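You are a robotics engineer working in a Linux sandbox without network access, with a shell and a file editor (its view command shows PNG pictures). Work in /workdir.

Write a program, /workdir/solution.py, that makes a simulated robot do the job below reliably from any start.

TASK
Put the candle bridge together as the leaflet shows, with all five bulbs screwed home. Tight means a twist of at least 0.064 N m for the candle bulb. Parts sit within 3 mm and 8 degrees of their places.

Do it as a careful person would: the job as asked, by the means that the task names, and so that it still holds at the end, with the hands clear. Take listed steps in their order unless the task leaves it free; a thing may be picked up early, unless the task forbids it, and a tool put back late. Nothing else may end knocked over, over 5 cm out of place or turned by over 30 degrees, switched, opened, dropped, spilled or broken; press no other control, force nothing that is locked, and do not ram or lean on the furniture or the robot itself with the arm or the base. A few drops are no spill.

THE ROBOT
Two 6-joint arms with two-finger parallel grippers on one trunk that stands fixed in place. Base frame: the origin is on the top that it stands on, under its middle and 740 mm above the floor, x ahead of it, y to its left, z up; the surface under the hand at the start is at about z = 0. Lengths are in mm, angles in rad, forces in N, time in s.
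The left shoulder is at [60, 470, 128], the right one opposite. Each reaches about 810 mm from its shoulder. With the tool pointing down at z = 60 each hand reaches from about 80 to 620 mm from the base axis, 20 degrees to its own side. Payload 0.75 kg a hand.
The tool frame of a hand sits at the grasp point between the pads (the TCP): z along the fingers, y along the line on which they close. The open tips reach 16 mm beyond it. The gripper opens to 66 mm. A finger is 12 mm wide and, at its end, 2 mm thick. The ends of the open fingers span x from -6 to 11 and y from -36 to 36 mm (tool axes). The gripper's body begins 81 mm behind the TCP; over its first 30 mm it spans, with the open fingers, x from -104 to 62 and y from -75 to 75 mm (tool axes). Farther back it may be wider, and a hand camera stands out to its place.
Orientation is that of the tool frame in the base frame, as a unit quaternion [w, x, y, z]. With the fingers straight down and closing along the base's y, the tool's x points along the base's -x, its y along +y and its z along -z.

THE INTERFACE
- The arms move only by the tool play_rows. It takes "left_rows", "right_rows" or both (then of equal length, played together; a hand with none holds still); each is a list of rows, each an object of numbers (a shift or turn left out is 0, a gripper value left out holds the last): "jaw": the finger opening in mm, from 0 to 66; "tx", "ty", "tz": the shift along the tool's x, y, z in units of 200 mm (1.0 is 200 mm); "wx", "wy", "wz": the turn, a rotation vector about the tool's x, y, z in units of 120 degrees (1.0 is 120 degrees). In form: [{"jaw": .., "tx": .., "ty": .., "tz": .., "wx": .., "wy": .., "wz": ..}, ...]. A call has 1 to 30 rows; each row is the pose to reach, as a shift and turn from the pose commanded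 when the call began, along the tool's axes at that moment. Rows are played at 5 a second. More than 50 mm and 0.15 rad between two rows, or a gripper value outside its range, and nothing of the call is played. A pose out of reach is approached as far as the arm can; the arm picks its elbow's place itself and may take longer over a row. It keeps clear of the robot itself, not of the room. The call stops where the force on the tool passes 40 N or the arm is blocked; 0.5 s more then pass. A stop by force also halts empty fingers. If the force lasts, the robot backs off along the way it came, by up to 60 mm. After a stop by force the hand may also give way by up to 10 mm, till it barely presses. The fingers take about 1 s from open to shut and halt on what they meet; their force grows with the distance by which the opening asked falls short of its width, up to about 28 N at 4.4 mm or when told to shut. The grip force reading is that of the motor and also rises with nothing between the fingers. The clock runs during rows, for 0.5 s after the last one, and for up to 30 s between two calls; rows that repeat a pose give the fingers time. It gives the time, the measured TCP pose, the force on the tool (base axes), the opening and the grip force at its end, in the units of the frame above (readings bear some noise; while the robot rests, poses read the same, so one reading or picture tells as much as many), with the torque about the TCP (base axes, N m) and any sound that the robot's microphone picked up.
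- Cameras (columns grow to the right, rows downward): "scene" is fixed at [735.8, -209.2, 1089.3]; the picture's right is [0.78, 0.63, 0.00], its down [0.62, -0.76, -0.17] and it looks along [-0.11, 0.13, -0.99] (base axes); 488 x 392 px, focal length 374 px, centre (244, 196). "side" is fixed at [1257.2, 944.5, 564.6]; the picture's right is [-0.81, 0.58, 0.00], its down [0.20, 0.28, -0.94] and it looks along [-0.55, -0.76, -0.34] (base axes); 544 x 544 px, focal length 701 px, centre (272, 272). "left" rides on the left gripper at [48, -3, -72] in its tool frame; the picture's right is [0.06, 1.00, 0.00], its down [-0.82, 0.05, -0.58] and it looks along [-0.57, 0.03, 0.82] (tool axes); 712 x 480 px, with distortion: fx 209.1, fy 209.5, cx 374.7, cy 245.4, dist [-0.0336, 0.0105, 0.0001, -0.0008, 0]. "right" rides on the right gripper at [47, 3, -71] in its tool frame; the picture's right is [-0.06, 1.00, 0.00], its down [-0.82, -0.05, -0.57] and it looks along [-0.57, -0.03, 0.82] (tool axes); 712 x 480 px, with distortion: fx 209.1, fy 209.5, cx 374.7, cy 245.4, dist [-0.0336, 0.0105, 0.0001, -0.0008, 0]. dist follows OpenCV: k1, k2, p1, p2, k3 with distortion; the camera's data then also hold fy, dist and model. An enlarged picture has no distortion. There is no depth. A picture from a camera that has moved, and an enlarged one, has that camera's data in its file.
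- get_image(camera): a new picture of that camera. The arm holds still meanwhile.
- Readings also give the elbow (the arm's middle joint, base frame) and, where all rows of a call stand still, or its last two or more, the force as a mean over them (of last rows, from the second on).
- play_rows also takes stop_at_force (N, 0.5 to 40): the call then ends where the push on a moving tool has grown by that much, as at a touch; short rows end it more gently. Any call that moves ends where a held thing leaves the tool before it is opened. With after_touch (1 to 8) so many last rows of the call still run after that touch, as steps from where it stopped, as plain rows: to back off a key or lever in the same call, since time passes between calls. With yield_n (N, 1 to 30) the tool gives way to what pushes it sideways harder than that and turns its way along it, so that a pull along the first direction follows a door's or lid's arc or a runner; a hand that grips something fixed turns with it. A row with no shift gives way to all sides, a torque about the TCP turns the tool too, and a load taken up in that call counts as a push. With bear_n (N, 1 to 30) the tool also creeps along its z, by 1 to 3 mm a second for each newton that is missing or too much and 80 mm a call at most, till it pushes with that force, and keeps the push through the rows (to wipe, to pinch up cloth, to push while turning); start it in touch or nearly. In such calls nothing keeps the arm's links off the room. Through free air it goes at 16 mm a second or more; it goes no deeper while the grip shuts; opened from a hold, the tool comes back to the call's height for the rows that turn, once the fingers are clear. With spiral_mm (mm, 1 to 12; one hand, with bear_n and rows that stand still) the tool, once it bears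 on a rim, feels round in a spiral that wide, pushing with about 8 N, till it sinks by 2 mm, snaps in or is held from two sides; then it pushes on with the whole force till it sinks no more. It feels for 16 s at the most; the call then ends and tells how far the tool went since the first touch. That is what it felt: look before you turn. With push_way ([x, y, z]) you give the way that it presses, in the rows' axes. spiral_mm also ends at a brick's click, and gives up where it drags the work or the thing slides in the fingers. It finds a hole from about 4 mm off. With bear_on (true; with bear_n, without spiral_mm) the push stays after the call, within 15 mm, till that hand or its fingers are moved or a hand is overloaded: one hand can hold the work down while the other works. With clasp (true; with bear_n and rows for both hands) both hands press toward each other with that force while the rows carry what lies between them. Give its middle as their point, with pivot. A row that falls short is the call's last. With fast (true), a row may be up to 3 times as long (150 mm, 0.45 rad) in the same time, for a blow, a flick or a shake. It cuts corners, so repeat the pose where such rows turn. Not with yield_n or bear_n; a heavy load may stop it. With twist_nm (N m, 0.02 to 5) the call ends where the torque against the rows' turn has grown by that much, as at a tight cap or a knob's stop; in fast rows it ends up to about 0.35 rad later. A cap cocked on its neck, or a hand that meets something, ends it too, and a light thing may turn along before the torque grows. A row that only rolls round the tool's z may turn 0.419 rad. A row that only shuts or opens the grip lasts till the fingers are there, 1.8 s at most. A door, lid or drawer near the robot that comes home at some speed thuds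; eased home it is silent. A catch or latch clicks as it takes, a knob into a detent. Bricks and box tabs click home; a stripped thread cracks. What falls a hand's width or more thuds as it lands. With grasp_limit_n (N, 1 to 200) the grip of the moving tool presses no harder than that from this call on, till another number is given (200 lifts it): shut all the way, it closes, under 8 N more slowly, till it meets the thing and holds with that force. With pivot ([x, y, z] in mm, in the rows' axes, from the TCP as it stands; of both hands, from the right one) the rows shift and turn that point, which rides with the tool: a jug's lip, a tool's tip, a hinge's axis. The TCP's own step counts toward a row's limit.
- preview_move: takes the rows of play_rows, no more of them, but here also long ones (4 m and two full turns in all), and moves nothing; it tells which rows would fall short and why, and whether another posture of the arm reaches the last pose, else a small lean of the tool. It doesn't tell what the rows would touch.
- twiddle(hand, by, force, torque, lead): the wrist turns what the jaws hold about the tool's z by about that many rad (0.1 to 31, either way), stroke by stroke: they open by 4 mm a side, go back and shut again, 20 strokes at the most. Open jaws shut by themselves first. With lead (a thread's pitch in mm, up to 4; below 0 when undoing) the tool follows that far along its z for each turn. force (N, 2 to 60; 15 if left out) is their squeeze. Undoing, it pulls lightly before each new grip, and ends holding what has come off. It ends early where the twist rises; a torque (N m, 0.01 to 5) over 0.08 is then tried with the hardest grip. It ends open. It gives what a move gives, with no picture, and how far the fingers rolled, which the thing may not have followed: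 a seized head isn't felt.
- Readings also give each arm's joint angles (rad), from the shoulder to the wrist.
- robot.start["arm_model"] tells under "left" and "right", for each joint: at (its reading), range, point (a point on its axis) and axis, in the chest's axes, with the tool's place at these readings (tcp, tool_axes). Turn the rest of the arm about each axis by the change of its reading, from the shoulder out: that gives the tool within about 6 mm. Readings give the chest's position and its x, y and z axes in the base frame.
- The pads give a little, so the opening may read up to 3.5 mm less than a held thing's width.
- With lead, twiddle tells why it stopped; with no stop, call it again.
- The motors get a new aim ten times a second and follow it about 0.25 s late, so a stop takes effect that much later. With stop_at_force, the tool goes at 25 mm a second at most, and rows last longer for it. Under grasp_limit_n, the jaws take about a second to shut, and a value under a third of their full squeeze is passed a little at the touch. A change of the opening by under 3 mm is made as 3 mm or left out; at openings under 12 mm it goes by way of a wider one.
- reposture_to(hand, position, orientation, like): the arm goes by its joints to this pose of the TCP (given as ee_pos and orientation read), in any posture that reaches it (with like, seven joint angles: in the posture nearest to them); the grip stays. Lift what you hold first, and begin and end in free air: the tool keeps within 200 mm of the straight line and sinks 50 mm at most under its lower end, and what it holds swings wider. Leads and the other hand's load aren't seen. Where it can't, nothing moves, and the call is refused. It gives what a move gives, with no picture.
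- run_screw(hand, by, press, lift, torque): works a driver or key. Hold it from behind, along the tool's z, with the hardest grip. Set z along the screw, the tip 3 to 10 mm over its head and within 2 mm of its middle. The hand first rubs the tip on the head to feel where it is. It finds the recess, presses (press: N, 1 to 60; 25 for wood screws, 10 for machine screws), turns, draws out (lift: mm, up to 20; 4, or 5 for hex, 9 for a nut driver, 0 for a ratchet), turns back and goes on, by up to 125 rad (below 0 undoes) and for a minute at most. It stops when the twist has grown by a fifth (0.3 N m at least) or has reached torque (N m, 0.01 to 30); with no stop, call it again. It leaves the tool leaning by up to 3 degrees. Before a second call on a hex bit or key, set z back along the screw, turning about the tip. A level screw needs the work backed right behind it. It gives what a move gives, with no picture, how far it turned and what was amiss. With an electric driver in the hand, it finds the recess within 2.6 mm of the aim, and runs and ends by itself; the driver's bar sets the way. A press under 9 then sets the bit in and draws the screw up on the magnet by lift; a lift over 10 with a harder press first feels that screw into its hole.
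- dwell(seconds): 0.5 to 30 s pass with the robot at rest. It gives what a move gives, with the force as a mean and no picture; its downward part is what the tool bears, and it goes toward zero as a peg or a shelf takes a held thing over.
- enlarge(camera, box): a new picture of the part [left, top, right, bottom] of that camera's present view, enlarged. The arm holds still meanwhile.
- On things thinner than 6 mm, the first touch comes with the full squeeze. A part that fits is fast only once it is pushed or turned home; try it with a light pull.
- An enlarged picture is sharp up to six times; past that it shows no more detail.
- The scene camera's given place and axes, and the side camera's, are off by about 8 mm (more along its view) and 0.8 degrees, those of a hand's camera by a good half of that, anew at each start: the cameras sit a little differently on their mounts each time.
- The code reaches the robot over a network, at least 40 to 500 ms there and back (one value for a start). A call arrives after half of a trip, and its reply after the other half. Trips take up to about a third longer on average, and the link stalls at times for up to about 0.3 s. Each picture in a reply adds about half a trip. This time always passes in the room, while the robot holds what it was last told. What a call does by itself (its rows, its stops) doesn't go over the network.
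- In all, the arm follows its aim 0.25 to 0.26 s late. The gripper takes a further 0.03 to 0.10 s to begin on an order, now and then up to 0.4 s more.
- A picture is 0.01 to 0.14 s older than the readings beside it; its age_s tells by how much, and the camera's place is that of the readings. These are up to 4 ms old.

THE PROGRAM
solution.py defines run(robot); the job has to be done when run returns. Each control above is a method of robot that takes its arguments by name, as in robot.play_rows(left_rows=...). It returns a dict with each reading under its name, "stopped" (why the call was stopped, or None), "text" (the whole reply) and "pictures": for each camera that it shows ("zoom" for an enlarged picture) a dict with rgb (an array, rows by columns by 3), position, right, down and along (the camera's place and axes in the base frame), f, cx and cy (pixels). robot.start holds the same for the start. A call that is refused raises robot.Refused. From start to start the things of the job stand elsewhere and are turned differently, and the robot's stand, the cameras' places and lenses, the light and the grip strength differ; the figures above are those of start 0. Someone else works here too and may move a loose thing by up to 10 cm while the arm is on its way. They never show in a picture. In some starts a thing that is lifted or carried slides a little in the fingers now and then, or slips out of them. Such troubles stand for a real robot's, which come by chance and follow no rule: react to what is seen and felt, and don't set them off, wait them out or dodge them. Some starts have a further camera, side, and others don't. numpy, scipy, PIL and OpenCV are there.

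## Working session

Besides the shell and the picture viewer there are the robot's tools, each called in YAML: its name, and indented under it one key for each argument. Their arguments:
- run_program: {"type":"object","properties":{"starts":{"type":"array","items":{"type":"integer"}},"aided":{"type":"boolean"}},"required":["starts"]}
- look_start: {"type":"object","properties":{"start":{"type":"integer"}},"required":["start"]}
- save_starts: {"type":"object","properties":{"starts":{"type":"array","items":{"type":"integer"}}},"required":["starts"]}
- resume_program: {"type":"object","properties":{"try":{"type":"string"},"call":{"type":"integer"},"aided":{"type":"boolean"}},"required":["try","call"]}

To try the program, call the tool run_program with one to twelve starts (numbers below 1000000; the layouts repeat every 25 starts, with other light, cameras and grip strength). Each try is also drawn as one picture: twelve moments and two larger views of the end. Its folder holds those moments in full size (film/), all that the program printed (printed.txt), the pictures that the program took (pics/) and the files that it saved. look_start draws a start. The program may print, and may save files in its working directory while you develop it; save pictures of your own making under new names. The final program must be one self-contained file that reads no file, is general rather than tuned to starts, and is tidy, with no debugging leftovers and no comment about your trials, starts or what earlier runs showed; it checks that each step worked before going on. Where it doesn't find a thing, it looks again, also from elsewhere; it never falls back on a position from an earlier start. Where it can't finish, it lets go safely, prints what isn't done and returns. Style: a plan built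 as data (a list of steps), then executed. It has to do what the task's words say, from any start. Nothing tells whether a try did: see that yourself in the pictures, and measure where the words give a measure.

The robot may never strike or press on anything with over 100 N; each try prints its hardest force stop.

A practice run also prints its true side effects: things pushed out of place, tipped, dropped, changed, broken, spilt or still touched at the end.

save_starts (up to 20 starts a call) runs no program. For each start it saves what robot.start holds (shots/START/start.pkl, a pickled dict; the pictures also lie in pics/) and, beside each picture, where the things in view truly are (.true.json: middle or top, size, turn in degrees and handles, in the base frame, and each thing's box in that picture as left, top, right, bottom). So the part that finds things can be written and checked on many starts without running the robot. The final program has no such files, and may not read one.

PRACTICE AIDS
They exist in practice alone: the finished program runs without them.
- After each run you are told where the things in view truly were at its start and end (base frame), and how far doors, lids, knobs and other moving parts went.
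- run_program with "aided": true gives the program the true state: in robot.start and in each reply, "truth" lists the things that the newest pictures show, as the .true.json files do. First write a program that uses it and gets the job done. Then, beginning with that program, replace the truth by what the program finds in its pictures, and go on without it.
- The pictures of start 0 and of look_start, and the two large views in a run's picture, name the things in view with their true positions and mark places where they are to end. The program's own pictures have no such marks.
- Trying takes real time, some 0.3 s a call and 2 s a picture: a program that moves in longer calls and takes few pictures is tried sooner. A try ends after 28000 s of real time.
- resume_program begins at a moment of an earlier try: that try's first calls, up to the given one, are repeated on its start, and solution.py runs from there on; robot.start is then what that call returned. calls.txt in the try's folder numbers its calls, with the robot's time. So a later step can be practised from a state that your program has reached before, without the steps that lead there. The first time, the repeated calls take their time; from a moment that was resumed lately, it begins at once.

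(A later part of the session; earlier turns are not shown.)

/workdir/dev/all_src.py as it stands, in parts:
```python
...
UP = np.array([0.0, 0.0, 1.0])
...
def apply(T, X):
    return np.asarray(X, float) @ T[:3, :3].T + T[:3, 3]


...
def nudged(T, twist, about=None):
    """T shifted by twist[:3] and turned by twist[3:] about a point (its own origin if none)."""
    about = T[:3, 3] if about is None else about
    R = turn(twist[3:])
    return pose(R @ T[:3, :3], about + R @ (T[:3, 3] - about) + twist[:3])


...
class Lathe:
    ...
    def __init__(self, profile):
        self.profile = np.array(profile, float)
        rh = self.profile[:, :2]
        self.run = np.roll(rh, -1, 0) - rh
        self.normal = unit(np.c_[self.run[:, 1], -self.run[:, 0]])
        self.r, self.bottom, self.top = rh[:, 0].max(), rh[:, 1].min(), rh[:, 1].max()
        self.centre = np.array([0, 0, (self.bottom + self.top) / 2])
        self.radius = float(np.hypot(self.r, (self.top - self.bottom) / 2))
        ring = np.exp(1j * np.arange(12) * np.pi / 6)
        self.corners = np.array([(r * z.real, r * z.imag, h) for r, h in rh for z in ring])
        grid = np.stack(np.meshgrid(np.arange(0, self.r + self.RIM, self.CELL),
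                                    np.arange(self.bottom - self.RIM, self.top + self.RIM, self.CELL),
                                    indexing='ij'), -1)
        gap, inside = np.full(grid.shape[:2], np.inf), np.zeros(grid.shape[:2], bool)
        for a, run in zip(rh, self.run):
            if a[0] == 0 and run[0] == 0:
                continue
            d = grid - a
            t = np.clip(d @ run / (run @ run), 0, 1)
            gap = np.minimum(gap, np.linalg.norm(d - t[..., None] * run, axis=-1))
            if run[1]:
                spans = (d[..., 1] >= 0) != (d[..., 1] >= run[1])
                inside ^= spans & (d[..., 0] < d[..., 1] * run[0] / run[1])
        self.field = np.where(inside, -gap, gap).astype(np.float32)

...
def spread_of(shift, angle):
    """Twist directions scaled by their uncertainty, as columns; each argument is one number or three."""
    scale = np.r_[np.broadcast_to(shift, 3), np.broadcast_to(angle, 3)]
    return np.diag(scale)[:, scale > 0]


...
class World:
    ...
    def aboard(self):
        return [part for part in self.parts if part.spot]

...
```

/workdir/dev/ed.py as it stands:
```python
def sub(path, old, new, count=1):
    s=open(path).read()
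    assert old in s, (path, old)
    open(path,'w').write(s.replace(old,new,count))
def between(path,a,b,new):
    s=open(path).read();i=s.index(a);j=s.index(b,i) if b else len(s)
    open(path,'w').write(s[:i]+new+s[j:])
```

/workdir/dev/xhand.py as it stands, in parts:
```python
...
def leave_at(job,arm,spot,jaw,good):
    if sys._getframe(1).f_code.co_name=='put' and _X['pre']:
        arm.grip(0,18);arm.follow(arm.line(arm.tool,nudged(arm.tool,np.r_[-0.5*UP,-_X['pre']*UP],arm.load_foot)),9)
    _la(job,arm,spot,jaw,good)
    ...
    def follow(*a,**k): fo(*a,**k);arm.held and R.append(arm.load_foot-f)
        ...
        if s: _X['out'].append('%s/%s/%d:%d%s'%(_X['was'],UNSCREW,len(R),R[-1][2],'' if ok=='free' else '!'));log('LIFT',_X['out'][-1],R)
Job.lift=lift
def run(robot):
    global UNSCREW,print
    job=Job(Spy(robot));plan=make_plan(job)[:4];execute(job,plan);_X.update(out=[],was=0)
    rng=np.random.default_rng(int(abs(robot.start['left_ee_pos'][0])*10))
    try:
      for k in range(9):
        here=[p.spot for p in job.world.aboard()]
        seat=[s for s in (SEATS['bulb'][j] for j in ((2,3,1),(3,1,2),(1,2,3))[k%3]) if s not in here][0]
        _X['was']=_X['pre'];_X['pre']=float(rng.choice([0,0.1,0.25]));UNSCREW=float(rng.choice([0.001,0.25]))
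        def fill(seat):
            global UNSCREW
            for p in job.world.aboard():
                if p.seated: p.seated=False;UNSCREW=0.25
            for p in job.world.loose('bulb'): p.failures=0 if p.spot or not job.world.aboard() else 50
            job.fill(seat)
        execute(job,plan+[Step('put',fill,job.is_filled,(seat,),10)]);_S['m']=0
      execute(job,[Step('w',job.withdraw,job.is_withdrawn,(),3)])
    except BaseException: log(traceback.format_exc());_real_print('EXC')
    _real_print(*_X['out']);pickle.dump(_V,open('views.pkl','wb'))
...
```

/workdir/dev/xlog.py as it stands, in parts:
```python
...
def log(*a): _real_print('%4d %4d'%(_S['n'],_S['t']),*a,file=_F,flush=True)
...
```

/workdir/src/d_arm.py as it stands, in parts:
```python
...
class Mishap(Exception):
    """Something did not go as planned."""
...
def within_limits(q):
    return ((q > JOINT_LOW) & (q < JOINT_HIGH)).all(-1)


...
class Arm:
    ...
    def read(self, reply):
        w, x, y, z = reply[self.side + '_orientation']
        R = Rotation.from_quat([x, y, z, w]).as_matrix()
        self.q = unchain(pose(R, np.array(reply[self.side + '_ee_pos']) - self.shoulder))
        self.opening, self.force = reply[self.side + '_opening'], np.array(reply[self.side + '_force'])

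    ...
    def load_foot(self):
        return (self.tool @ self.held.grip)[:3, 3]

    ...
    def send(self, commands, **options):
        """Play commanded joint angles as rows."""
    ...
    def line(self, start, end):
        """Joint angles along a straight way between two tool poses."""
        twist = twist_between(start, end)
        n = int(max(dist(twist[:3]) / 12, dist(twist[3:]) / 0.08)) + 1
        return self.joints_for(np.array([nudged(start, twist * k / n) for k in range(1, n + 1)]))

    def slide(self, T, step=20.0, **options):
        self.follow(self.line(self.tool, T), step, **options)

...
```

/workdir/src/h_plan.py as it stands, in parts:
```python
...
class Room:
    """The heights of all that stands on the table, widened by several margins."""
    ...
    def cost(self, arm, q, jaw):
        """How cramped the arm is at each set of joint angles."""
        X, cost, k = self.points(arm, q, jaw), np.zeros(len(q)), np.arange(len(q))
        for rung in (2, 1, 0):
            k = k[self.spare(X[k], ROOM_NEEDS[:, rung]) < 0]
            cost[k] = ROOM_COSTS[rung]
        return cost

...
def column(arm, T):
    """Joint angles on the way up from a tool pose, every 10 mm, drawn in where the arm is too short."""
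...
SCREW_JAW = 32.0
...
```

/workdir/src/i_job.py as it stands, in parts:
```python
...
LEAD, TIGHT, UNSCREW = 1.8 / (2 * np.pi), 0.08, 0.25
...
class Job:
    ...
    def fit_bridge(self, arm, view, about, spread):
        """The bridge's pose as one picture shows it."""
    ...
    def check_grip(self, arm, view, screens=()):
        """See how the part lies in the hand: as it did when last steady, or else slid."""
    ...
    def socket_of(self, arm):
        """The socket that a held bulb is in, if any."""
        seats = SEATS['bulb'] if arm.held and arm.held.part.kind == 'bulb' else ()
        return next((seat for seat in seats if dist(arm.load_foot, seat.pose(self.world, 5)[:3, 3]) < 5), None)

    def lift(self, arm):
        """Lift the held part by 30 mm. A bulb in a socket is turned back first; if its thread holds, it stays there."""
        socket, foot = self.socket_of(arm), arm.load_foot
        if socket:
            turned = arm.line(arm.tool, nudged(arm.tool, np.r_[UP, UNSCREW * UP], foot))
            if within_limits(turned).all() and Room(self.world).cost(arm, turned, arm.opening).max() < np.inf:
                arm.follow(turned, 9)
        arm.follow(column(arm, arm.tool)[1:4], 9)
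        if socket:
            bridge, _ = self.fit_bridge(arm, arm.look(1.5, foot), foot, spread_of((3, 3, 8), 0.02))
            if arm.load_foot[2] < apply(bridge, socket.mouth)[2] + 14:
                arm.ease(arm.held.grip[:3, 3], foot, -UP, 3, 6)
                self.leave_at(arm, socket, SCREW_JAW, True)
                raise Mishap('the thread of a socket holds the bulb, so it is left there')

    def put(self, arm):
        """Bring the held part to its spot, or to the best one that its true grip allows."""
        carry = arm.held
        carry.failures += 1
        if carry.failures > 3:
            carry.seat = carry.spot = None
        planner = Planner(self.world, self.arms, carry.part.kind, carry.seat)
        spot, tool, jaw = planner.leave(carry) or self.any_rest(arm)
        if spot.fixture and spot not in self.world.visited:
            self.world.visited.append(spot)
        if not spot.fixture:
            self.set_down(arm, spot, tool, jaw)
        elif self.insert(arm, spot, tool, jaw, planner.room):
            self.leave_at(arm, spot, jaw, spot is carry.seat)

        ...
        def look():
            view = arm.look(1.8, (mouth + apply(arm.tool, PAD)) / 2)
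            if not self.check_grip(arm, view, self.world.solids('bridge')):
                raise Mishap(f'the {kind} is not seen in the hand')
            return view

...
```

```bash
cd /workdir/runs/045_start405; grep -nE "TAKE|PRINT|LIFT|REPLY" log.txt | cut -c1-190 | head -30; cd /workdir/dev; n=$(grep -m1 "LIFT" ../runs/045_start405/log.txt | awk '{print $1}'); W=170 ./L 045_start405 $((n-16)) $((n+25)) | grep -v check_seats
```

```text
38:  49  122 TAKE left bulb [293. 359.  28.] tilt0 h17/45 jaw32 > bridge[-20   0] 2.5 cpu14
60:  91  196 TAKE left bulb [434.    6.7 180.6] tilt0 h17/45 jaw32 > bridge[-20  82] 2.3 cpu18
70: 120  241 REPLY None ['heard: thud']
75: 122  243 LIFT 0.25/0.25/2:9! [array([-0.1, -0.1,  0.2]), array([-4.7,  3. ,  9.1])]
76: 122  243 PRINT Trouble while trying to put: the thread of a socket holds the bulb, so it is left there
77: 122  243 TAKE left bulb [434.    6.7 180.6] tilt0 h17/45 jaw32 > bridge[-20  82] 2.3 cpu20
81: 124  247 PRINT Trouble while trying to put: a bulb is not where it was
103: 141  254 TAKE left bulb [577.6 366.   37.7] tilt0 h23/24 jaw32 > bridge[-20  82] 2.5 cpu27
125: 179  330 TAKE right bulb [439.1  86.2 156.6] tilt0 h17/45 jaw32 > bridge[-20 -82] 2.3 cpu30
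132: 195  366 LIFT 0.1/0.25/2:25 [array([ 0.5, -0. ,  0.2]), array([ 1.4, -1.8, 25.4])]
148: 215  396 TAKE right bulb [432.3 -79.6 156.6] tilt0 h17/35 jaw32 > bridge[-20   0] 2.2 cpu35
155: 230  421 LIFT 0.0/0.25/2:29 [array([-0.2, -0.6,  0. ]), array([ 1. , -1.9, 29.1])]
172: 257  461 TAKE left bulb [433.6  -0.8 180.6] tilt0 h17/45 jaw32 > bridge[-20  82] 2.3 cpu40
179: 273  496 LIFT 0.1/0.25/2:26 [array([0.5, 0.1, 0.2]), array([-0.7, -0.7, 26.7])]
195: 299  534 TAKE right bulb [436.2  81.7 156.6] tilt0 h17/45 jaw32 > bridge[-20 -82] 2.3 cpu44
202: 317  572 LIFT 0.0/0.25/2:23 [array([-0.2, -0.3, -0. ]), array([ 0.5, -1.9, 23.7])]
219: 337  603 TAKE right bulb [430.7 -84.5 156.6] tilt0 h17/35 jaw32 > bridge[-20   0] 2.2 cpu49
226: 352  627 LIFT 0.1/0.25/2:30 [array([0.1, 0.1, 0.2]), array([ 0.9,  0.4, 30.1])]
242: 370  655 TAKE left bulb [431.5  -4.5 180.6] tilt0 h17/45 jaw32 > bridge[-20  82] 2.3 cpu54
249: 385  689 LIFT 0.0/0.25/2:27 [array([ 0.3, -0.4,  0.1]), array([-1.5, -1.3, 27.3])]
265: 408  723 TAKE right bulb [434.8  78.3 156.6] tilt0 h17/45 jaw32 > bridge[-20 -82] 2.3 cpu59
272: 426  762 LIFT 0.0/0.25/2:28 [array([ 0.4, -0. ,  2.9]), array([ 1.3,  0.5, 28.3])]
 106 221 bridge n786 f0.75 l0.66 [-3.1 2.1 8.9] [ 0.3 1.3 -0.5]
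 119 240 ease 2.5/1.1/-11/10 2.5/0.8/-9/4 2.9/2.6/-6/0 1.1/2.2/-6/2 1.1/2.3/-1/2 1.5/2.3/-1/1 2.5/2.8/0/1 2.7/2.9/0/1 3.0/3.6/0/0 4.3/4.7/1/0 6.8/7.0/0/1 8.8/10.0/0/1 15.
 119 240 let go, foot off rest [ 7.5 -11.2 15.7] F [-0.5, 0.4, -2.2]
 119 240 before opening Tq [-0.03, 0.06, 0.05] F [-0.5, 0.4, -2.2]
 120 241 REPLY None ['heard: thud']
 120 241 grip 32 31.5 Tq [0.08, 0.08, 0.04] F [0.8, 0.5, -2.2]
 122 243 bridge n195 f0.77 l0.61 [ 1.5 -2.3 -0.5] [-0.1 -0. -1.2]
 122 243 seats False [('bulb', 0, 1)]
 122 243 LIFT 0.25/0.25/2:9! [array([-0.1, -0.1, 0.2]), array([-4.7, 3. , 9.1])]
 122 243 PRINT Trouble while trying to put: the thread of a socket holds the bulb, so it is left there
 122 243 TAKE left bulb [434. 6.7 180.6] tilt0 h17/45 jaw32 > bridge[-20 82] 2.3 cpu20
 124 247 bridge n557 f0.77 l0.70 [ 2.3 -2.7 -0.5] [-0.1 0.1 -1.2]
 124 247 pinpoint bulb n63 f0.24 l0.17 [1.4 0.9 0.3] 4.9 [437.5 4.7 181. ] tilt4
 124 247 update []
 124 247 PRINT Trouble while trying to put: a bulb is not where it was
 141 254 aboard 0
 141 254 SURVEY {'bridge': ([456.0, 3.0], -2.1), 'rack': ([522.0, -331.0], 0.4), 'stand': ([515.0, 329.0], 0.7), 'leaflet': ([290.0, 113.0], 6.2), 'edge': ([734.0, 0.0], 
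 141 254 TAKE left bulb [577.6 366. 37.7] tilt0 h23/24 jaw32 > bridge[-20 82] 2.5 cpu27
 143 276 update [('bulb', [559, 410, 28], 0, 0.81), ('bulb', [579, 365, 37], 0, 0.66)]
 143 276 pinpoint bulb n51 f0.79 l0.64 [-1.9 -0.2 2.1] 0.7 [577.4 365. 39.9] tilt0
 145 279 pinpoint bulb n130 f0.84 l0.81 [ 0.1 -0.3 -0.5] 0.5 [577.5 364.7 39.3] tilt0
```

```bash
cd /workdir/runs/045_start405; sed -n 60,69p log.txt | cut -c1-420
```

```text
  91  196 TAKE left bulb [434.    6.7 180.6] tilt0 h17/45 jaw32 > bridge[-20  82] 2.3 cpu18
  93  200     bridge n572 f0.77 l0.68 [ 0.6  0.1 -0.9] [-0.2 -0.1 -0. ]
  93  200     pinpoint bulb n64 f0.82 l0.69 [0.2 0.4 0. ] 1.1 [434.2   7.1 180.7] tilt1
  95  203     pinpoint bulb n157 f0.81 l0.71 [-0.1  0.2  0. ] 0.9 [434.1   7.3 180.7] tilt0
 102  214     ease 17.4/1.2/2/1 12.1/0.6/0/0 8.6/0.5/3/0 1.9/0.7/2/1 0.4/0.7/2/0 -0.2/0.3/0/1 miss [ 0.   0.3 -0.2] F [-1.0, 0.2, 0.4]
 103  216   grip 0 16.3 Tq [-0.05, -0.14, 0.07] F [-2.4, 0.8, -0.4]
 106  221     bridge n786 f0.75 l0.66 [-3.1  2.1  8.9] [ 0.3  1.3 -0.5]
 119  240     ease 2.5/1.1/-11/10 2.5/0.8/-9/4 2.9/2.6/-6/0 1.1/2.2/-6/2 1.1/2.3/-1/2 1.5/2.3/-1/1 2.5/2.8/0/1 2.7/2.9/0/1 3.0/3.6/0/0 4.3/4.7/1/0 6.8/7.0/0/1 8.8/10.0/0/1 15.6/14.1/-2/0 miss [  8.2 -11.4  15.6] F [-0.5, 0.4, -2.2]
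 119  240   let go, foot off rest [  7.5 -11.2  15.7] F [-0.5, 0.4, -2.2]
 119  240   before opening Tq [-0.03, 0.06, 0.05] F [-0.5, 0.4, -2.2]
```

```bash
cd /workdir/src; cat > /tmp/e.py <<'EOF'
exec(open('/workdir/dev/ed.py').read())
between('i_job.py','    def lift(self, arm):','    def put(self, arm):','''    def depth_in(self, arm, socket):
        """How deep the held bulb is seen to be in a socket, even if the bridge is off the table."""
        view = arm.look(1.5, arm.load_foot)
        self.check_grip(arm, view)
        bridge, _ = self.fit_bridge(arm, view, arm.load_foot, spread_of((3, 3, 8), 0.02))
        return apply(bridge, socket.mouth)[2] - arm.load_foot[2]

    def lift(self, arm):
        """Lift the held part by 30 mm. A bulb in a socket is turned back first; if its thread holds, it stays there."""
        socket, start, at_rest = self.socket_of(arm), arm.tool, arm.command
        if socket:
            turned = arm.line(start, nudged(start, np.r_[UP, UNSCREW * UP], arm.load_foot))
            if within_limits(turned).all() and Room(self.world).cost(arm, turned, arm.opening).max() < np.inf:
                arm.follow(turned, 9, touching=True)
            arm.follow(column(arm, arm.tool)[1:4], 9, touching=True)
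            if self.depth_in(arm, socket) < -14:
                return
            arm.send(np.linspace(arm.command, at_rest, 10))
            arm.slide(start, 6, touching=True)
            if self.depth_in(arm, socket) > 1.5:
                self.leave_at(arm, socket, SCREW_JAW, True)
                raise Mishap('the thread of a socket holds the bulb, so it is left there')
        arm.follow(column(arm, arm.tool)[1:4], 9)

''')
EOF
python3 /tmp/e.py; cd ../dev; python3 lint.py
python3 - <<'EOF'
exec(open('/workdir/dev/ed.py').read())
sub('xhand.py','''        def fill(seat):
            global UNSCREW
            for p in job.world.aboard():
                if p.seated: p.seated=False;UNSCREW=0.25
''','''        for p in job.world.aboard(): p.seated=False
        def fill(seat):
            global UNSCREW
            for p in job.world.aboard():
                if p.seated: p.seated=False;UNSCREW=0.25;_X['was']='again'
''')
sub('xhand.py',"rng.choice([0,0.1,0.25]));UNSCREW=float(rng.choice([0.001,0.25]))","rng.choice([0.1,0.2,0.35]));UNSCREW=float(rng.choice([0.001,0.001,0.25]))")
sub('xhand.py','range(9)','range(12)')
sub('xhand.py',"Job.lift=lift","Job.lift=lift\nwrap(Job,'depth_in',lambda out,*a:log('  depth_in %.1f'%out))")
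EOF
python3 build.py xlog.py xhand.py
```

```text
unused arg hides eye
unused arg outline eye
2777 lines
```

run_program:
  starts: [410,405,409,323]

```text
start 410: the program ran to its end; ended at 2191 s after 1450 calls; force stops 0; side effects: none; picture: runs/046_start410/film.png
truly, at the start (base frame, mm): candle bridge middle [410.0, -50.0, 79.0], turned 90.0 degrees; drip cup middle [607.0, -375.0, 18.0], turned 60.0 degrees; candle sleeve middle [614.0, -440.0, 42.0], turned 50.0 degrees; drip cup middle [529.0, -350.0, 18.0], turned 90.0 degrees; candle sleeve middle [529.0, -425.0, 42.0], turned 90.0 degrees; drip cup middle [470.0, -323.0, 18.0], turned -45.0 degrees; candle sleeve middle [462.0, -398.0, 42.0], turned 169.0 degrees; drip cup middle [409.0, -374.0, 18.0], turned -67.0 degrees; candle sleeve middle [385.0, -279.0, 28.0], turned 154.0 degrees; drip cup middle [347.0, -370.0, 18.0], turned -104.0 degrees; candle sleeve middle [257.0, -380.0, 10.0], turned -99.0 degrees; wooden tree middle [552.0, 273.0, 32.0], turned 93.0 degrees; wooden tree middle [488.0, 270.0, 32.0], turned 93.0 degrees; wooden tree middle [497.0, 159.0, 24.0], turned -79.0 degrees; wooden tree middle [360.0, 263.0, 32.0], turned 93.0 degrees; candle bulb middle [613.0, 231.0, 28.0], turned 3.0 degrees
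truly, at the end (base frame, mm): candle bridge middle [360.0, -43.0, 87.0], turned 86.0 degrees; drip cup middle [608.0, -375.0, 18.0], turned 61.0 degrees; candle sleeve middle [614.0, -440.0, 42.0], turned 50.0 degrees; drip cup middle [529.0, -350.0, 18.0], turned 90.0 degrees; candle sleeve middle [529.0, -425.0, 42.0], turned 90.0 degrees; drip cup middle [470.0, -323.0, 18.0], turned -45.0 degrees; candle sleeve middle [462.0, -398.0, 42.0], turned 168.0 degrees; drip cup middle [409.0, -374.0, 18.0], turned -67.0 degrees; candle sleeve middle [401.0, -273.0, 10.0], turned 176.0 degrees; drip cup middle [347.0, -370.0, 18.0], turned -104.0 degrees; candle sleeve middle [257.0, -380.0, 10.0], turned -99.0 degrees; wooden tree middle [550.0, 273.0, 32.0], turned 93.0 degrees; wooden tree middle [486.0, 269.0, 32.0], turned 93.0 degrees; wooden tree middle [541.0, 90.0, 9.0], turned -150.0 degrees; wooden tree middle [358.0, 263.0, 32.0], turned 93.0 degrees; candle bulb middle [571.0, -399.0, 21.0], turned 65.0 degrees
0.2/0.25/2:30 0.1/0.25/2:25 0.1/0.001/2:29 0.2/0.001/2:32 0.35/0.001/3:0! again/0.25/3:0! again/0.25/3:0! again/0.25/3:0! again/0.25/2:27 0.35/0.001/2:22

start 405: the program ran to its end; ended at 1193 s after 675 calls; force stops 0; side effects: none; picture: runs/046_start405/film.png
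truly, at the start (base frame, mm): candle bridge middle [451.0, 3.0, 79.0], turned 88.0 degrees; drip cup middle [603.0, -487.0, 6.0], turned -101.0 degrees; candle sleeve middle [493.0, -457.0, 10.0], turned 1.0 degrees; drip cup middle [579.0, -300.0, 18.0], turned 90.0 degrees; candle sleeve middle [577.0, -238.0, 30.0], turned 108.0 degrees; drip cup middle [515.0, -300.0, 18.0], turned 90.0 degrees; candle sleeve middle [431.0, -321.0, 42.0], turned -152.0 degrees; drip cup middle [459.0, -258.0, 18.0], turned -65.0 degrees; candle sleeve middle [530.0, -347.0, 42.0], turned -12.0 degrees; drip cup middle [307.0, -246.0, 6.0], turned -142.0 degrees; candle sleeve middle [369.0, -373.0, 42.0], turned -155.0 degrees; wooden tree middle [611.0, 290.0, 32.0], turned 90.0 degrees; wooden tree middle [501.0, 235.0, 17.0], turned -68.0 degrees; wooden tree middle [539.0, 240.0, 24.0], turned -160.0 degrees; wooden tree middle [419.0, 290.0, 32.0], turned 90.0 degrees; candle bulb middle [561.0, 406.0, 28.0], turned 123.0 degrees
truly, at the end (base frame, mm): candle bridge middle [437.0, 7.0, 79.0], turned 89.0 degrees; drip cup middle [603.0, -487.0, 6.0], turned -101.0 degrees; candle sleeve middle [493.0, -457.0, 10.0], turned 1.0 degrees; drip cup middle [579.0, -300.0, 18.0], turned 90.0 degrees; candle sleeve middle [577.0, -238.0, 30.0], turned 108.0 degrees; drip cup middle [515.0, -300.0, 18.0], turned 90.0 degrees; candle sleeve middle [431.0, -321.0, 42.0], turned -152.0 degrees; drip cup middle [459.0, -258.0, 18.0], turned -65.0 degrees; candle sleeve middle [530.0, -347.0, 42.0], turned -12.0 degrees; drip cup middle [307.0, -246.0, 6.0], turned -142.0 degrees; candle sleeve middle [369.0, -373.0, 42.0], turned -155.0 degrees; wooden tree middle [611.0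, 290.0, 32.0], turned 90.0 degrees; wooden tree middle [518.0, 230.0, 9.0], turned -162.0 degrees; wooden tree middle [539.0, 240.0, 24.0], turned -160.0 degrees; wooden tree middle [419.0, 290.0, 32.0], turned 90.0 degrees; candle bulb middle [561.0, 406.0, 28.0], turned 123.0 degrees
0.35/0.25/3:0! again/0.25/2:29 0.2/0.001/3:0! again/0.25/2:29 0.1/0.001/3:-1! again/0.25/2:30 0.2/0.001/2:28 0.1/0.001/2:26 0.2/0.25/2:28 0.1/0.001/3:0! again/0.25/2:27 0.1/0.001/2:13 0.2/0.001/3:0! again/0.25/2:29 0.2/0.001/3:0! again/0.25/2:27 0.2/0.001/3:0! again/0.25/2:29

start 409: the program ran to its end; ended at 982 s after 693 calls; force stops 0; side effects: none; picture: runs/046_start409/film.png
truly, at the start (base frame, mm): candle bridge middle [451.0, -8.0, 79.0], turned 89.0 degrees; drip cup middle [676.0, -318.0, 18.0], turned -31.0 degrees; candle sleeve middle [475.0, -458.0, 10.0], turned -180.0 degrees; drip cup middle [586.0, -266.0, 18.0], turned 112.0 degrees; candle sleeve middle [587.0, -352.0, 42.0], turned 159.0 degrees; drip cup middle [503.0, -271.0, 18.0], turned 14.0 degrees; candle sleeve middle [545.0, -372.0, 42.0], turned -139.0 degrees; drip cup middle [429.0, -326.0, 18.0], turned 112.0 degrees; candle sleeve middle [491.0, -378.0, 42.0], turned -105.0 degrees; drip cup middle [323.0, -278.0, 6.0], turned 165.0 degrees; candle sleeve middle [326.0, -370.0, 30.0], turned -13.0 degrees; wooden tree middle [611.0, 290.0, 32.0], turned 90.0 degrees; wooden tree middle [610.0, 232.0, 24.0], turned 9.0 degrees; wooden tree middle [547.0, 209.0, 24.0], turned 123.0 degrees; wooden tree middle [474.0, 232.0, 13.0], turned -161.0 degrees; candle bulb middle [643.0, 360.0, 38.0], turned 90.0 degrees
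truly, at the end (base frame, mm): candle bridge middle [420.0, -17.0, 79.0], turned 87.0 degrees; drip cup middle [676.0, -318.0, 18.0], turned -31.0 degrees; candle sleeve middle [475.0, -458.0, 10.0], turned -180.0 degrees; drip cup middle [586.0, -266.0, 18.0], turned 112.0 degrees; candle sleeve middle [587.0, -352.0, 42.0], turned 159.0 degrees; drip cup middle [503.0, -271.0, 18.0], turned 14.0 degrees; candle sleeve middle [545.0, -372.0, 42.0], turned -139.0 degrees; drip cup middle [429.0, -326.0, 18.0], turned 112.0 degrees; candle sleeve middle [491.0, -378.0, 42.0], turned -105.0 degrees; drip cup middle [323.0, -278.0, 6.0], turned 165.0 degrees; candle sleeve middle [326.0, -370.0, 30.0], turned -13.0 degrees; wooden tree middle [611.0, 290.0, 32.0], turned 90.0 degrees; wooden tree middle [610.0, 232.0, 24.0], turned 9.0 degrees; wooden tree middle [547.0, 209.0, 24.0], turned 123.0 degrees; wooden tree middle [476.0, 233.0, 9.0], turned 151.0 degrees; candle bulb middle [397.0, -99.0, 156.0], turned -68.0 degrees
0.35/0.25/3:0! again/0.25/2:29 0.2/0.001/3:0! again/0.25/2:28 0.1/0.001/3:0! again/0.25/2:30 0.1/0.001/3:1! again/0.25/2:30 0.1/0.001/3:0! again/0.25/2:26 0.35/0.25/2:26 0.2/0.001/2:27 0.1/0.001/3:0! again/0.25/2:32 0.35/0.001/3:0! again/0.25/2:28 0.2/0.25/2:28 0.2/0.25/2:23

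start 323: the program ran to its end; ended at 848 s after 625 calls; force stops 0; side effects: none; picture: runs/046_start323/film.png
truly, at the start (base frame, mm): candle bridge middle [453.0, -100.0, 79.0], turned 91.0 degrees; drip cup middle [647.0, -435.0, 18.0], turned 96.0 degrees; candle sleeve middle [582.0, -513.0, 42.0], turned 103.0 degrees; drip cup middle [567.0, -356.0, 18.0], turned 53.0 degrees; candle sleeve middle [579.0, -475.0, 42.0], turned 90.0 degrees; drip cup middle [528.0, -419.0, 18.0], turned 93.0 degrees; candle sleeve middle [464.0, -330.0, 28.0], turned -153.0 degrees; drip cup middle [451.0, -400.0, 18.0], turned 90.0 degrees; candle sleeve middle [497.0, -478.0, 42.0], turned -46.0 degrees; drip cup middle [288.0, -444.0, 6.0], turned 170.0 degrees; candle sleeve middle [305.0, -373.0, 30.0], turned -178.0 degrees; wooden tree middle [544.0, 118.0, 24.0], turned -103.0 degrees; wooden tree middle [560.0, 220.0, 32.0], turned 95.0 degrees; wooden tree middle [579.0, 142.0, 24.0], turned 86.0 degrees; wooden tree middle [510.0, 139.0, 9.0], turned -180.0 degrees; candle bulb middle [713.0, 264.0, 9.0], turned 90.0 degrees
truly, at the end (base frame, mm): candle bridge middle [440.0, -214.0, 79.0], turned 83.0 degrees; drip cup middle [649.0, -476.0, 18.0], turned 110.0 degrees; candle sleeve middle [604.0, -567.0, 42.0], turned 118.0 degrees; drip cup middle [560.0, -422.0, 18.0], turned 57.0 degrees; candle sleeve middle [592.0, -531.0, 42.0], turned 104.0 degrees; drip cup middle [529.0, -489.0, 18.0], turned 107.0 degrees; candle sleeve middle [536.0, -331.0, 10.0], turned 95.0 degrees; drip cup middle [450.0, -489.0, 18.0], turned 104.0 degrees; candle sleeve middle [514.0, -554.0, 42.0], turned -32.0 degrees; drip cup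 middle [288.0, -444.0, 6.0], turned 170.0 degrees; candle sleeve middle [305.0, -373.0, 30.0], turned -178.0 degrees; wooden tree middle [544.0, 118.0, 24.0], turned -103.0 degrees; wooden tree middle [560.0, 220.0, 32.0], turned 95.0 degrees; wooden tree middle [579.0, 142.0, 24.0], turned 86.0 degrees; wooden tree middle [510.0, 139.0, 9.0], turned -180.0 degrees; candle bulb middle [713.0, 264.0, 9.0], turned 90.0 degrees
0.1/0.001/3:1! again/0.25/2:28 0.2/0.25/2:33 0.1/0.25/2:31 0.2/0.25/2:27 0.1/0.25/2:29 0.2/0.001/2:18 0.1/0.001/3:0! again/0.25/2:27 0.2/0.001/2:27 0.1/0.25/2:33 0.2/0.001/3:1! again/0.25/2:29 0.2/0.001/2:18
```

```bash
cd /workdir/runs; for r in 046_start410 046_start405 046_start409 046_start323; do echo == $r; grep -E -B3 "depth_in" $r/log.txt | grep -vE "^--|grip 0|ease" | sed -E 's/(n[0-9]+\/[0-9.]+ )+//' | awk '/depth_in/{printf "%s %s |%s | %s\n",$1,$4,b,c;next} /bridge n/{b=$0; sub(/.*bridge/,"",b)} /check_grip/{c=$0; sub(/.*bulb/,"",c)}' | tr -s ' ' | cut -c1-130; done
```

```text
== 046_start410
100 -26.2 | n677 f0.78 l0.72 [-0.7 0.2 -0.2] [ 0. -0. 0.] | True [-0.1 0.2 -0.3] 1.6
140 -20.7 | n533 f0.81 l0.67 [-3. -1.2 0.5] [-0.1 0.1 0.5] | True [-0.7 -0. -0.4] 1.2
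179 -26.5 | n706 f0.78 l0.67 [-3.2 -2.4 0. ] [-0. -0.2 -0.5] | True [-0.5 0.4 -0.1] 0.8
220 -28.5 | n684 f0.79 l0.61 [-0.7 -0.3 -0.2] [ 0. -0.1 -0.1] | True [ 0.2 1.1 -0.3] 0.4
263 3.7 | n708 f0.79 l0.12 [-4.7 -3.1 13.8] [2.8 0.1 0.8] | True [-0.8 -0.5 -0.9] 9.3
266 4.3 | n737 f0.83 l0.76 [-8.5 5. -0. ] [-0.1 -0.1 1.5] | True [ 0.4 1.2 -0.4] 3.9
284 3.7 | n688 f0.70 l0.07 [-1. -0. 12.1] [ 1.3 -0.7 -0.4] | True [-0.6 -0.5 -1. ] 5.7
287 4.4 | n733 f0.83 l0.78 [-0.5 1.1 -0.1] [-0.1 -0. 0.1] | True [0. 0.5 0.2] 0.7
305 3.8 | n695 f0.66 l0.06 [-2.5 2.1 12.9] [ 1.5 -1.9 -0.6] | True [-0.5 0.1 -1.2] 7.6
308 4.3 | n730 f0.83 l0.77 [-1.5 1.9 0.1] [-0.1 -0. 0.2] | True [-0. 0.3 0.3] 2.4
327 3.5 | n697 f0.67 l0.10 [-3. 0.6 14.4] [ 1.6 -1.7 -0.5] | True [-0.8 -0.9 -0.6] 9.8
330 4.4 | n731 f0.83 l0.78 [-2.8 1.3 0.1] [-0.1 -0. 0.5] | True [ 0.4 1. -0. ] 4.3
348 -22.1 | n525 f0.84 l0.63 [1.6 0.2 0.9] [-0.1 0.1 -0.4] | True [-0.3 0.1 -1. ] 5.3
386 -21.0 | n662 f0.61 l0.19 [-1.1 3.2 -2.2] [-0.2 1.6 -0.5] | True [-0.7 0.5 -0.6] 1.8
== 046_start405
102 4.2 | n754 f0.76 l0.67 [-5.6 2.3 6.4] [0.4 1. 0.8] | True [-0.2 0.5 -0.9] 2.2
105 4.4 | n743 f0.79 l0.65 [-2.5 0.6 1.3] [ 0.1 1.5 -5.1] | True [0.3 0. 0.1] 2.4
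123 -27.0 | n437 f0.76 l0.61 [-0. 0.3 -1. ] [-0.1 0. -0.1] | True [-0.3 0.3 -0.3] 0.8
161 4.4 | n760 f0.82 l0.71 [-1.9 -3.3 13. ] [ 2.5 -0.2 0.6] | True [-0.6 -1.1 -0.6] 7.2
164 1.5 | n731 f0.82 l0.70 [-6.2 3.9 -0.1] [-0. 0. 1.6] | True [2.4 4.3 2.4] 17.8
183 -25.2 | n382 f0.82 l0.67 [-0.2 0.1 0.1] [-0. -0. -0.] | True [-0.5 -0.3 -0.7] 0.7
220 4.5 | n803 f0.81 l0.74 [-4.7 -1.7 9.8] [-1.8 0.4 -0.9] | True [-0.4 0.2 -1.2] 2.0
223 4.2 | n828 f0.81 l0.74 [ 1.2 -3.5 0.1] [-0. -0. 0.2] | True [-0.2 -0.3 0.2] 2.0
241 -26.2 | n721 f0.80 l0.63 [-0. 0.1 0.7] [-0. 0.1 0. ] | True [-0.6 -0.2 -0.8] 0.9
290 -24.5 | n590 f0.79 l0.73 [ 0.5 0.3 -0.7] [-0. 0.1 -0.1] | True [-0.3 0.5 -0.3] 0.7
332 -22.2 | n522 f0.81 l0.75 [-0.5 0.1 -0.2] [-0.1 -0.1 0.1] | True [-1.1 -0.9 -0.2] 1.3
368 -23.9 | n724 f0.81 l0.67 [0.5 0.2 0.6] [-0.1 0.1 0.2] | True [-0.5 0.1 -1.4] 0.9
410 4.3 | n767 f0.79 l0.67 [-4. 4.8 7.6] [1. 1.2 0.2] | True [-0.1 0.5 -0.4] 2.4
413 4.5 | n750 f0.79 l0.65 [-1.3 2. 1.2] [ 0.1 1.4 -0. ] | True [0.3 0.1 0. ] 2.3
431 -23.7 | n487 f0.76 l0.63 [-0.9 1.1 -1.4] [-0.2 0. -0.2] | True [-0.5 0.4 -0.7] 2.0
470 -21.6 | n539 f0.81 l0.78 [-1.5 2.5 -0.2] [-0. -0.1 0.4] | True [-0.8 -0.9 -1.2] 5.3
506 4.6 | n832 f0.82 l0.75 [-3.7 -3.2 9.6] [-1.8 0.2 -0.3] | True [-0.6 0.1 -0.7] 2.2
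509 4.5 | n863 f0.81 l0.74 [ 4.3 -6. 0.2] [-0.1 -0. 1.1] | True [ 0.1 -0.2 -0.1] 1.0
527 -25.4 | n706 f0.80 l0.64 [-0.3 -0.2 0.7] [-0. 0.1 0. ] | True [-0.5 -0.2 -0.7] 1.5
566 4.3 | n764 f0.79 l0.70 [-3.6 5.4 6.4] [1. 0.9 0.4] | True [-0.4 0.3 -0.9] 2.9
569 4.2 | n756 f0.80 l0.67 [ 2.1 2.7 -0.1] [-0. 0.3 0.6] | True [-0.1 0.3 0.1] 2.1
587 -23.7 | n507 f0.76 l0.62 [ 0.5 -0. -1.4] [-0.1 -0. -0.2] | True [-0.2 0.3 -0.3] 0.6
628 4.5 | n757 f0.82 l0.72 [-1.9 -4. 8.6] [1.7 0. 0.5] | True [-0.1 -0.4 -1. ] 5.7
631 4.4 | n731 f0.81 l0.71 [-6.1 3.5 -0.1] [-0. 0. 1.4] | True [-0.1 0.6 -0.1] 4.6
648 -25.1 | n366 f0.81 l0.63 [-0.1 -0.1 0. ] [-0. -0. 0.] | True [-0.7 -0.4 -0.5] 0.8
== 046_start409
116 4.4 | n786 f0.79 l0.72 [-4.9 2.1 7.6] [0.5 1.2 0.3] | True [-0.9 0.2 -1.8] 3.1
119 4.3 | n774 f0.79 l0.70 [-1.2 -0.7 1.5] [ 0. 1.4 -5.8] | True [ 0.1 -0.4 0.1] 2.7
137 -26.5 | n465 f0.76 l0.65 [ 1.2 -0.8 -0.9] [-0.2 -0. -0.3] | True [-1. -0. -1.] 0.4
180 4.5 | n743 f0.82 l0.73 [ 0.8 -6.2 13.4] [ 2.5 -0.4 -0.4] | True [ 0.9 0. -1.2] 9.8
183 3.9 | n702 f0.82 l0.67 [-3.7 2.3 0. ] [-0. -0. 0.9] | True [-1.9 -2.2 -0.5] 5.2
201 -23.6 | n376 f0.83 l0.63 [-1. -0.3 0.2] [ 0. -0.1 -0. ] | True [ 0.4 -0.4 -0.4] 0.9
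243 4.3 | n597 f0.83 l0.77 [-4.3 -3.2 14.6] [-2.7 0.8 -0.5] | True [ 0.6 0.3 -0.7] 0.9
246 4.1 | n585 f0.83 l0.77 [-1.1 -2.9 -0.1] [-0.1 -0. 0.1] | True [-0.1 -0.5 -0.2] 0.7
264 -24.8 | n462 f0.85 l0.63 [-2.5 -3.4 0.7] [ 0. 0. -0.1] | True [ 0.8 0.4 -0.9] 1.1
312 4.1 | n779 f0.80 l0.71 [-3.3 4. 7.3] [0.6 1.9 0.2] | True [-0.8 0.7 -1. ] 2.4
315 4.5 | n759 f0.80 l0.70 [0.5 1. 2.8] [0.2 2.6 1.2] | True [ 0.6 -0.6 0. ] 3.4
333 -26.3 | n509 f0.75 l0.66 [-0.3 0.6 -0.5] [-0.1 0.1 -0.1] | True [-0.4 -0.6 -1. ] 1.8
374 4.5 | n739 f0.79 l0.28 [-0.9 -4.4 11.7] [ 2.2 -0. -0.1] | True [ 0.3 -0.7 -1.1] 5.3
377 4.2 | n723 f0.82 l0.70 [-6.3 3.6 0.2] [-0. 0. 1.2] | True [ 0.7 1.5 -0. ] 1.4
395 -21.6 | n416 f0.81 l0.71 [-2.2 -1. 0.3] [ 0. -0.1 0.3] | True [ 0.5 -0.6 -0.6] 1.5
430 -21.4 | n470 f0.84 l0.62 [-2.3 -2.8 1.2] [ 0.1 0.1 -0.1] | True [ 1. 0.7 -0.5] 1.1
473 -24.2 | n582 f0.80 l0.70 [ 0.3 -0.5 -0.6] [-0.1 0.1 -0.1] | True [-1.3 0.4 -1. ] 1.9
509 4.2 | n731 f0.80 l0.74 [-3.6 -3.3 10.9] [ 2. -0.2 0.9] | True [ 0.2 -1. -0.5] 7.1
512 3.9 | n734 f0.80 l0.74 [-2. 2.9 -0. ] [-0. -0. 0.6] | True [0.4 1. 0.1] 2.6
531 -27.3 | n416 f0.83 l0.66 [-1.9 -1.9 0.7] [-0. 0. 0.2] | True [ 1.3 1.7 -1.2] 2.6
567 4.1 | n637 f0.82 l0.71 [-3.7 -1.6 16.5] [-3. 1.2 -0.9] | True [ 0.4 -0.1 -0.3] 1.2
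570 4.1 | n628 f0.83 l0.70 [-0. -2.8 -0.1] [-0.1 -0. 0.1] | True [-0.2 -0.4 -0.1] 2.1
588 -23.2 | n486 f0.84 l0.64 [-4.3 -4.4 0.8] [ 0.1 0.1 -0.4] | True [ 0.6 -0. -0.3] 1.5
629 -25.1 | n506 f0.75 l0.66 [ 0.2 -0. -0.5] [-0.1 0. -0.2] | True [-1.6 0.7 -0.2] 1.4
669 -18.8 | n538 f0.84 l0.65 [-0.6 -0.4 0.3] [0. 0. 0.] | True [ 0.8 0.4 -0.7] 0.8
== 046_start323
108 4.4 | n831 f0.80 l0.75 [-3.7 -3. 16.9] [-0.6 1.6 -0.1] | True [-0.3 -0.5 -0.3] 2.0
111 4.4 | n830 f0.81 l0.75 [-2.4 -0.6 1.4] [-0.1 1.2 -0.4] | True [ 0.1 0.1 -0.1] 1.1
129 -23.5 | n676 f0.83 l0.67 [-0.3 0.1 0.4] [-0. 0. 0.] | True [-0. 0.4 -0.6] 0.8
171 -28.5 | n502 f0.85 l0.65 [-0.1 -0.2 0.3] [ 0. 0.1 -0.1] | True [ 0.2 0.6 -0.6] 0.8
209 -26.8 | n556 f0.83 l0.68 [-1.4 -0.1 0.2] [-0. 0.1 -0.3] | True [-0.5 -0.6 0.1] 0.7
253 -22.3 | n609 f0.80 l0.64 [-0.3 -0.4 0.6] [0. 0. 0.] | True [ 0.1 0.5 -0.7] 0.6
294 -25.1 | n505 f0.85 l0.71 [-0. -0.2 0.6] [-0. 0.1 -0. ] | True [-0. 0.1 -0.3] 1.0
332 -30.7 | n741 f0.62 l0.14 [ -6.4 -1.2 -15.7] [-0.5 -1. -0.5] | True [-0.7 -0.1 0.1] 1.2
371 4.2 | n817 f0.80 l0.73 [-3.6 -4.8 16.2] [-0.5 0.8 0.3] | True [-0.5 -0.5 -0.1] 2.4
374 4.2 | n822 f0.81 l0.74 [-0.9 -2.9 0.5] [-0. 0.3 1.3] | True [0.1 0.2 0. ] 1.1
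394 -22.7 | n604 f0.83 l0.66 [-1.2 -1.6 0.6] [0.1 0.1 0.1] | True [-0.1 0.2 -0.7] 1.3
436 -23.5 | n582 f0.80 l0.67 [-0.4 -0.2 -0.5] [ 0.1 -0.1 0.2] | True [ 0.2 0.5 -0.9] 0.3
475 -28.8 | n542 f0.84 l0.70 [-0.1 -0.4 0.4] [-0.1 0.1 0.1] | True [-0.3 -0.3 0.3] 0.3
518 4.3 | n821 f0.80 l0.73 [-4. -3. 16.6] [-0.5 1.6 0.1] | True [-0.2 -0.3 -0.3] 1.8
521 4.2 | n819 f0.80 l0.74 [-1.9 -2.8 1.6] [ 0. 1.4 -0.2] | True [-0. -0.1 0.2] 1.1
539 -24.7 | n599 f0.81 l0.66 [-0.6 -0.2 0.7] [ 0. 0. -0.] | True [-0.1 0.3 -0.8] 0.7
581 -22.8 | n613 f0.55 l0.09 [-4.7 2.3 -8.5] [0.2 0. 1.2] | True [-0.7 -1.7 -0.1] 6.4
```

```bash
cd /workdir/src; grep -n "class Fit" -A22 c_vision.py; grep -n "fit.least\|\.least" *.py
```

```text
223:class Fit:
224-    """A twist (about a point) that lays solids onto their edges, with its covariance.
225-
226-    Of count edge points in sight, a share was found; least is that share for the worst-supported direction."""
227-
228-    def __init__(self, twist, about, cov, count=0, found=0.0, least=0.0):
229-        self.twist, self.about, self.cov, self.count, self.found, self.least = twist, about, cov, count, found, least
230-
231-    def moved(self, T):
232-        return nudged(T, self.twist, self.about)
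233-
234-
235-def spread_of(shift, angle):
236-    """Twist directions scaled by their uncertainty, as columns; each argument is one number or three."""
237-    scale = np.r_[np.broadcast_to(shift, 3), np.broadcast_to(angle, 3)]
238-    return np.diag(scale)[:, scale > 0]
239-
240-
241-def search_edges(outline, about, spread, finest=1):
242-    """The best twist within the spread, by a coarse-to-fine random search."""
243-    rng = np.random.default_rng(0)
244-    motion = outline.motion(about) @ spread
245-    n = spread.shape[1]
c_vision.py:229:        self.twist, self.about, self.cov, self.count, self.found, self.least = twist, about, cov, count, found, least
f_parts.py:52:        self.least, self.most = cv2.erode(self.heights, np.ones((7, 7))), cv2.dilate(self.heights, np.ones((5, 5)))
f_parts.py:138:        sunk = STENCILS[self.kind].resting_height(terrain, terrain.least, centre[None], axis[None])[0] - centre[2]
f_parts.py:295:                           for heights in (self.terrain.least, self.terrain.most))
f_parts.py:297:        rests = [stencil.resting_height(self.terrain, self.terrain.least, centres, directions(tilts + more, bearings))
h_plan.py:400:    floor = float(world.terrain.least.take(room.cells(part.centre)))
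i_job.py:173:            if fit.found > 0.55 and fit.least > 0.33 and fit.count > 250:
i_job.py:185:            if fit.found > 0.55 and fit.least > 0.33:
```

```bash
cd /workdir/dev; W=190 ./L 044_start420 535 600 | grep -v "check_seats\|^ *[0-9]* [0-9]* *\(tree\|cup\|sleeve\|bulb\) " | cut -c1-200
```

```text
 535 769 ease 48.1/1.3/2/1 39.0/0.5/3/0 28.5/0.3/2/1 19.5/0.2/2/1 10.1/1.1/1/1 0.0/0.4/2/0 -0.6/0.8/-1/0 miss [-0.4 -0.6 -0.6] F [-0.7, -0.1, -1.1]
 535 769 let go, foot off rest [0.2 0. 3.7] F [-0.7, -0.1, -1.1]
 535 769 before opening Tq [0.05, -0.05, 0.08] F [-0.7, -0.1, -1.1]
 536 770 grip 50 49.9 Tq [-0.05, 0.07, 0.05] F [2.1, 1.0, 0.5]
 538 772 bridge n488 f0.80 l0.57 [ 0.3 0.9 -0.1] [ 0. -0. 0.]
 538 772 seats True []
 538 772 TAKE right sleeve [ 496. -374.3 42. ] tilt0 h48/65 jaw35 > bridge[-20 165] 4.0 cpu67
 540 780 update [('sleeve', [495, -375, 41], 0, 0.46)]
 540 780 pinpoint sleeve n94 f0.68 l0.58 [-0.7 2. -1. ] 0.2 [ 494.7 -373.1 41. ] tilt0
 542 783 pinpoint sleeve n136 f0.74 l0.60 [ 0. 0.4 -0.4] 0.0 [ 495.5 -374.2 41.6] tilt0
 549 791 ease 17.6/0.3/1/1 13.2/0.8/1/1 7.6/0.9/1/2 1.9/0.5/1/1 -0.9/0.5/1/1 -0.5/0.6/0/7 miss [-0.1 -0.6 -0.5] F [-7.1, 0.5, -0.4]
 550 792 grip 0 20.3 Tq [-0.04, -0.03, 0.01] F [-5.4, 0.0, 0.2]
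 552 794 check_grip sleeve True n106/0.67 n100/0.69 n101/0.69 n112/0.65 n88/0.47 n119/0.56 n133/0.22 n134/0.35 [ 0.3 1.1 -0.5] 0.4
 552 794 INSERT sleeve bridge[-20 165] h48/65 jaw35 q [ 0.9 0.9 0.9 1. 0.4 -1.1]
 554 801 check_grip sleeve True n102/0.81 n102/0.81 [-0.2 -0.7 0. ] 0.4
 554 801 bridge n0 f0.00 l0.00 [ 0. -0. 0.] [0. 0. 0.]
 554 801 bridge n0 f0.00 l0.00 [ 0. -0. 0.] [0. 0. 0.]
 555 801 bridge n0 f0.00 l0.00 [ 0. -0. 0.] [0. 0. 0.]
 555 801 bridge n0 f0.00 l0.00 [ 0. -0. 0.] [0. 0. 0.]
 555 801 PRINT Trouble while trying to put a sleeve in place 5: the bridge is not where it was
 556 803 grip 0 20.3 Tq [0.03, 0.0, 0.09] F [2.7, 1.6, -2.6]
 556 803 INSERT sleeve bridge[-20 165] h48/65 jaw35 q [ 0.9 0.9 0.9 0.9 0.4 -1.1]
 558 804 check_grip sleeve True n101/0.81 n101/0.81 [-0. -0. -0.] 0.1
 558 804 bridge n0 f0.00 l0.00 [ 0. -0. 0.] [0. 0. 0.]
 558 804 bridge n0 f0.00 l0.00 [ 0. -0. 0.] [0. 0. 0.]
 559 804 bridge n0 f0.00 l0.00 [ 0. -0. 0.] [0. 0. 0.]
 559 804 bridge n0 f0.00 l0.00 [ 0. -0. 0.] [0. 0. 0.]
 559 804 PRINT Trouble while trying to put a sleeve in place 5: the bridge is not where it was
 560 805 grip 0 20.3 Tq [0.02, -0.03, -0.06] F [-4.3, -6.1, -1.2]
 576 813 aboard 9
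 576 813 SURVEY {'bridge': ([472.0, -2.0], -0.6), 'rack': ([524.0, -337.0], -0.6), 'stand': ([531.0, 323.0], -0.4), 'leaflet': ([284.0, 24.0], 0.7), 'edge': ([745.0, 0.0], 0.0)} [0, 0, 4, 5]
 576 813 INSERT sleeve bridge[-20 165] h48/64 jaw35 q [ 0.9 0.9 0.9 0.9 0.4 -1. ]
 579 831 check_grip sleeve True n102/0.79 n101/0.79 [-0. -0.1 -0. ] 0.1
 579 831 bridge n8 f0.44 l0.44 [ 0. 0. -0.] [ 0. -0. -0.]
 579 831 bridge n8 f0.44 l0.44 [ 0. 0.1 -0. ] [ 0. -0. -0.]
 580 831 bridge n0 f0.00 l0.00 [ 0. -0. 0.] [0. 0. 0.]
 580 831 bridge n0 f0.00 l0.00 [ 0. -0. 0.] [0. 0. 0.]
 580 831 PRINT Trouble while trying to put a sleeve in place 5: the bridge is not where it was
 581 832 grip 0 20.3 Tq [-0.01, 0.07, 0.05] F [-4.6, -5.1, -0.7]
 597 840 aboard 9
 597 840 SURVEY {'bridge': ([472.0, -2.0], -0.6), 'rack': ([524.0, -337.0], -0.6), 'stand': ([531.0, 323.0], -0.4), 'leaflet': ([284.0, 24.0], 0.7), 'edge': ([745.0, 0.0], 0.0)} [0, 0, 4, 5]
 597 840 SETDOWN sleeve table[ 460 -560] h48/64
 599 857 check_grip sleeve True n106/0.76 n105/0.76 [-0.3 1.2 0.3] 1.2
```

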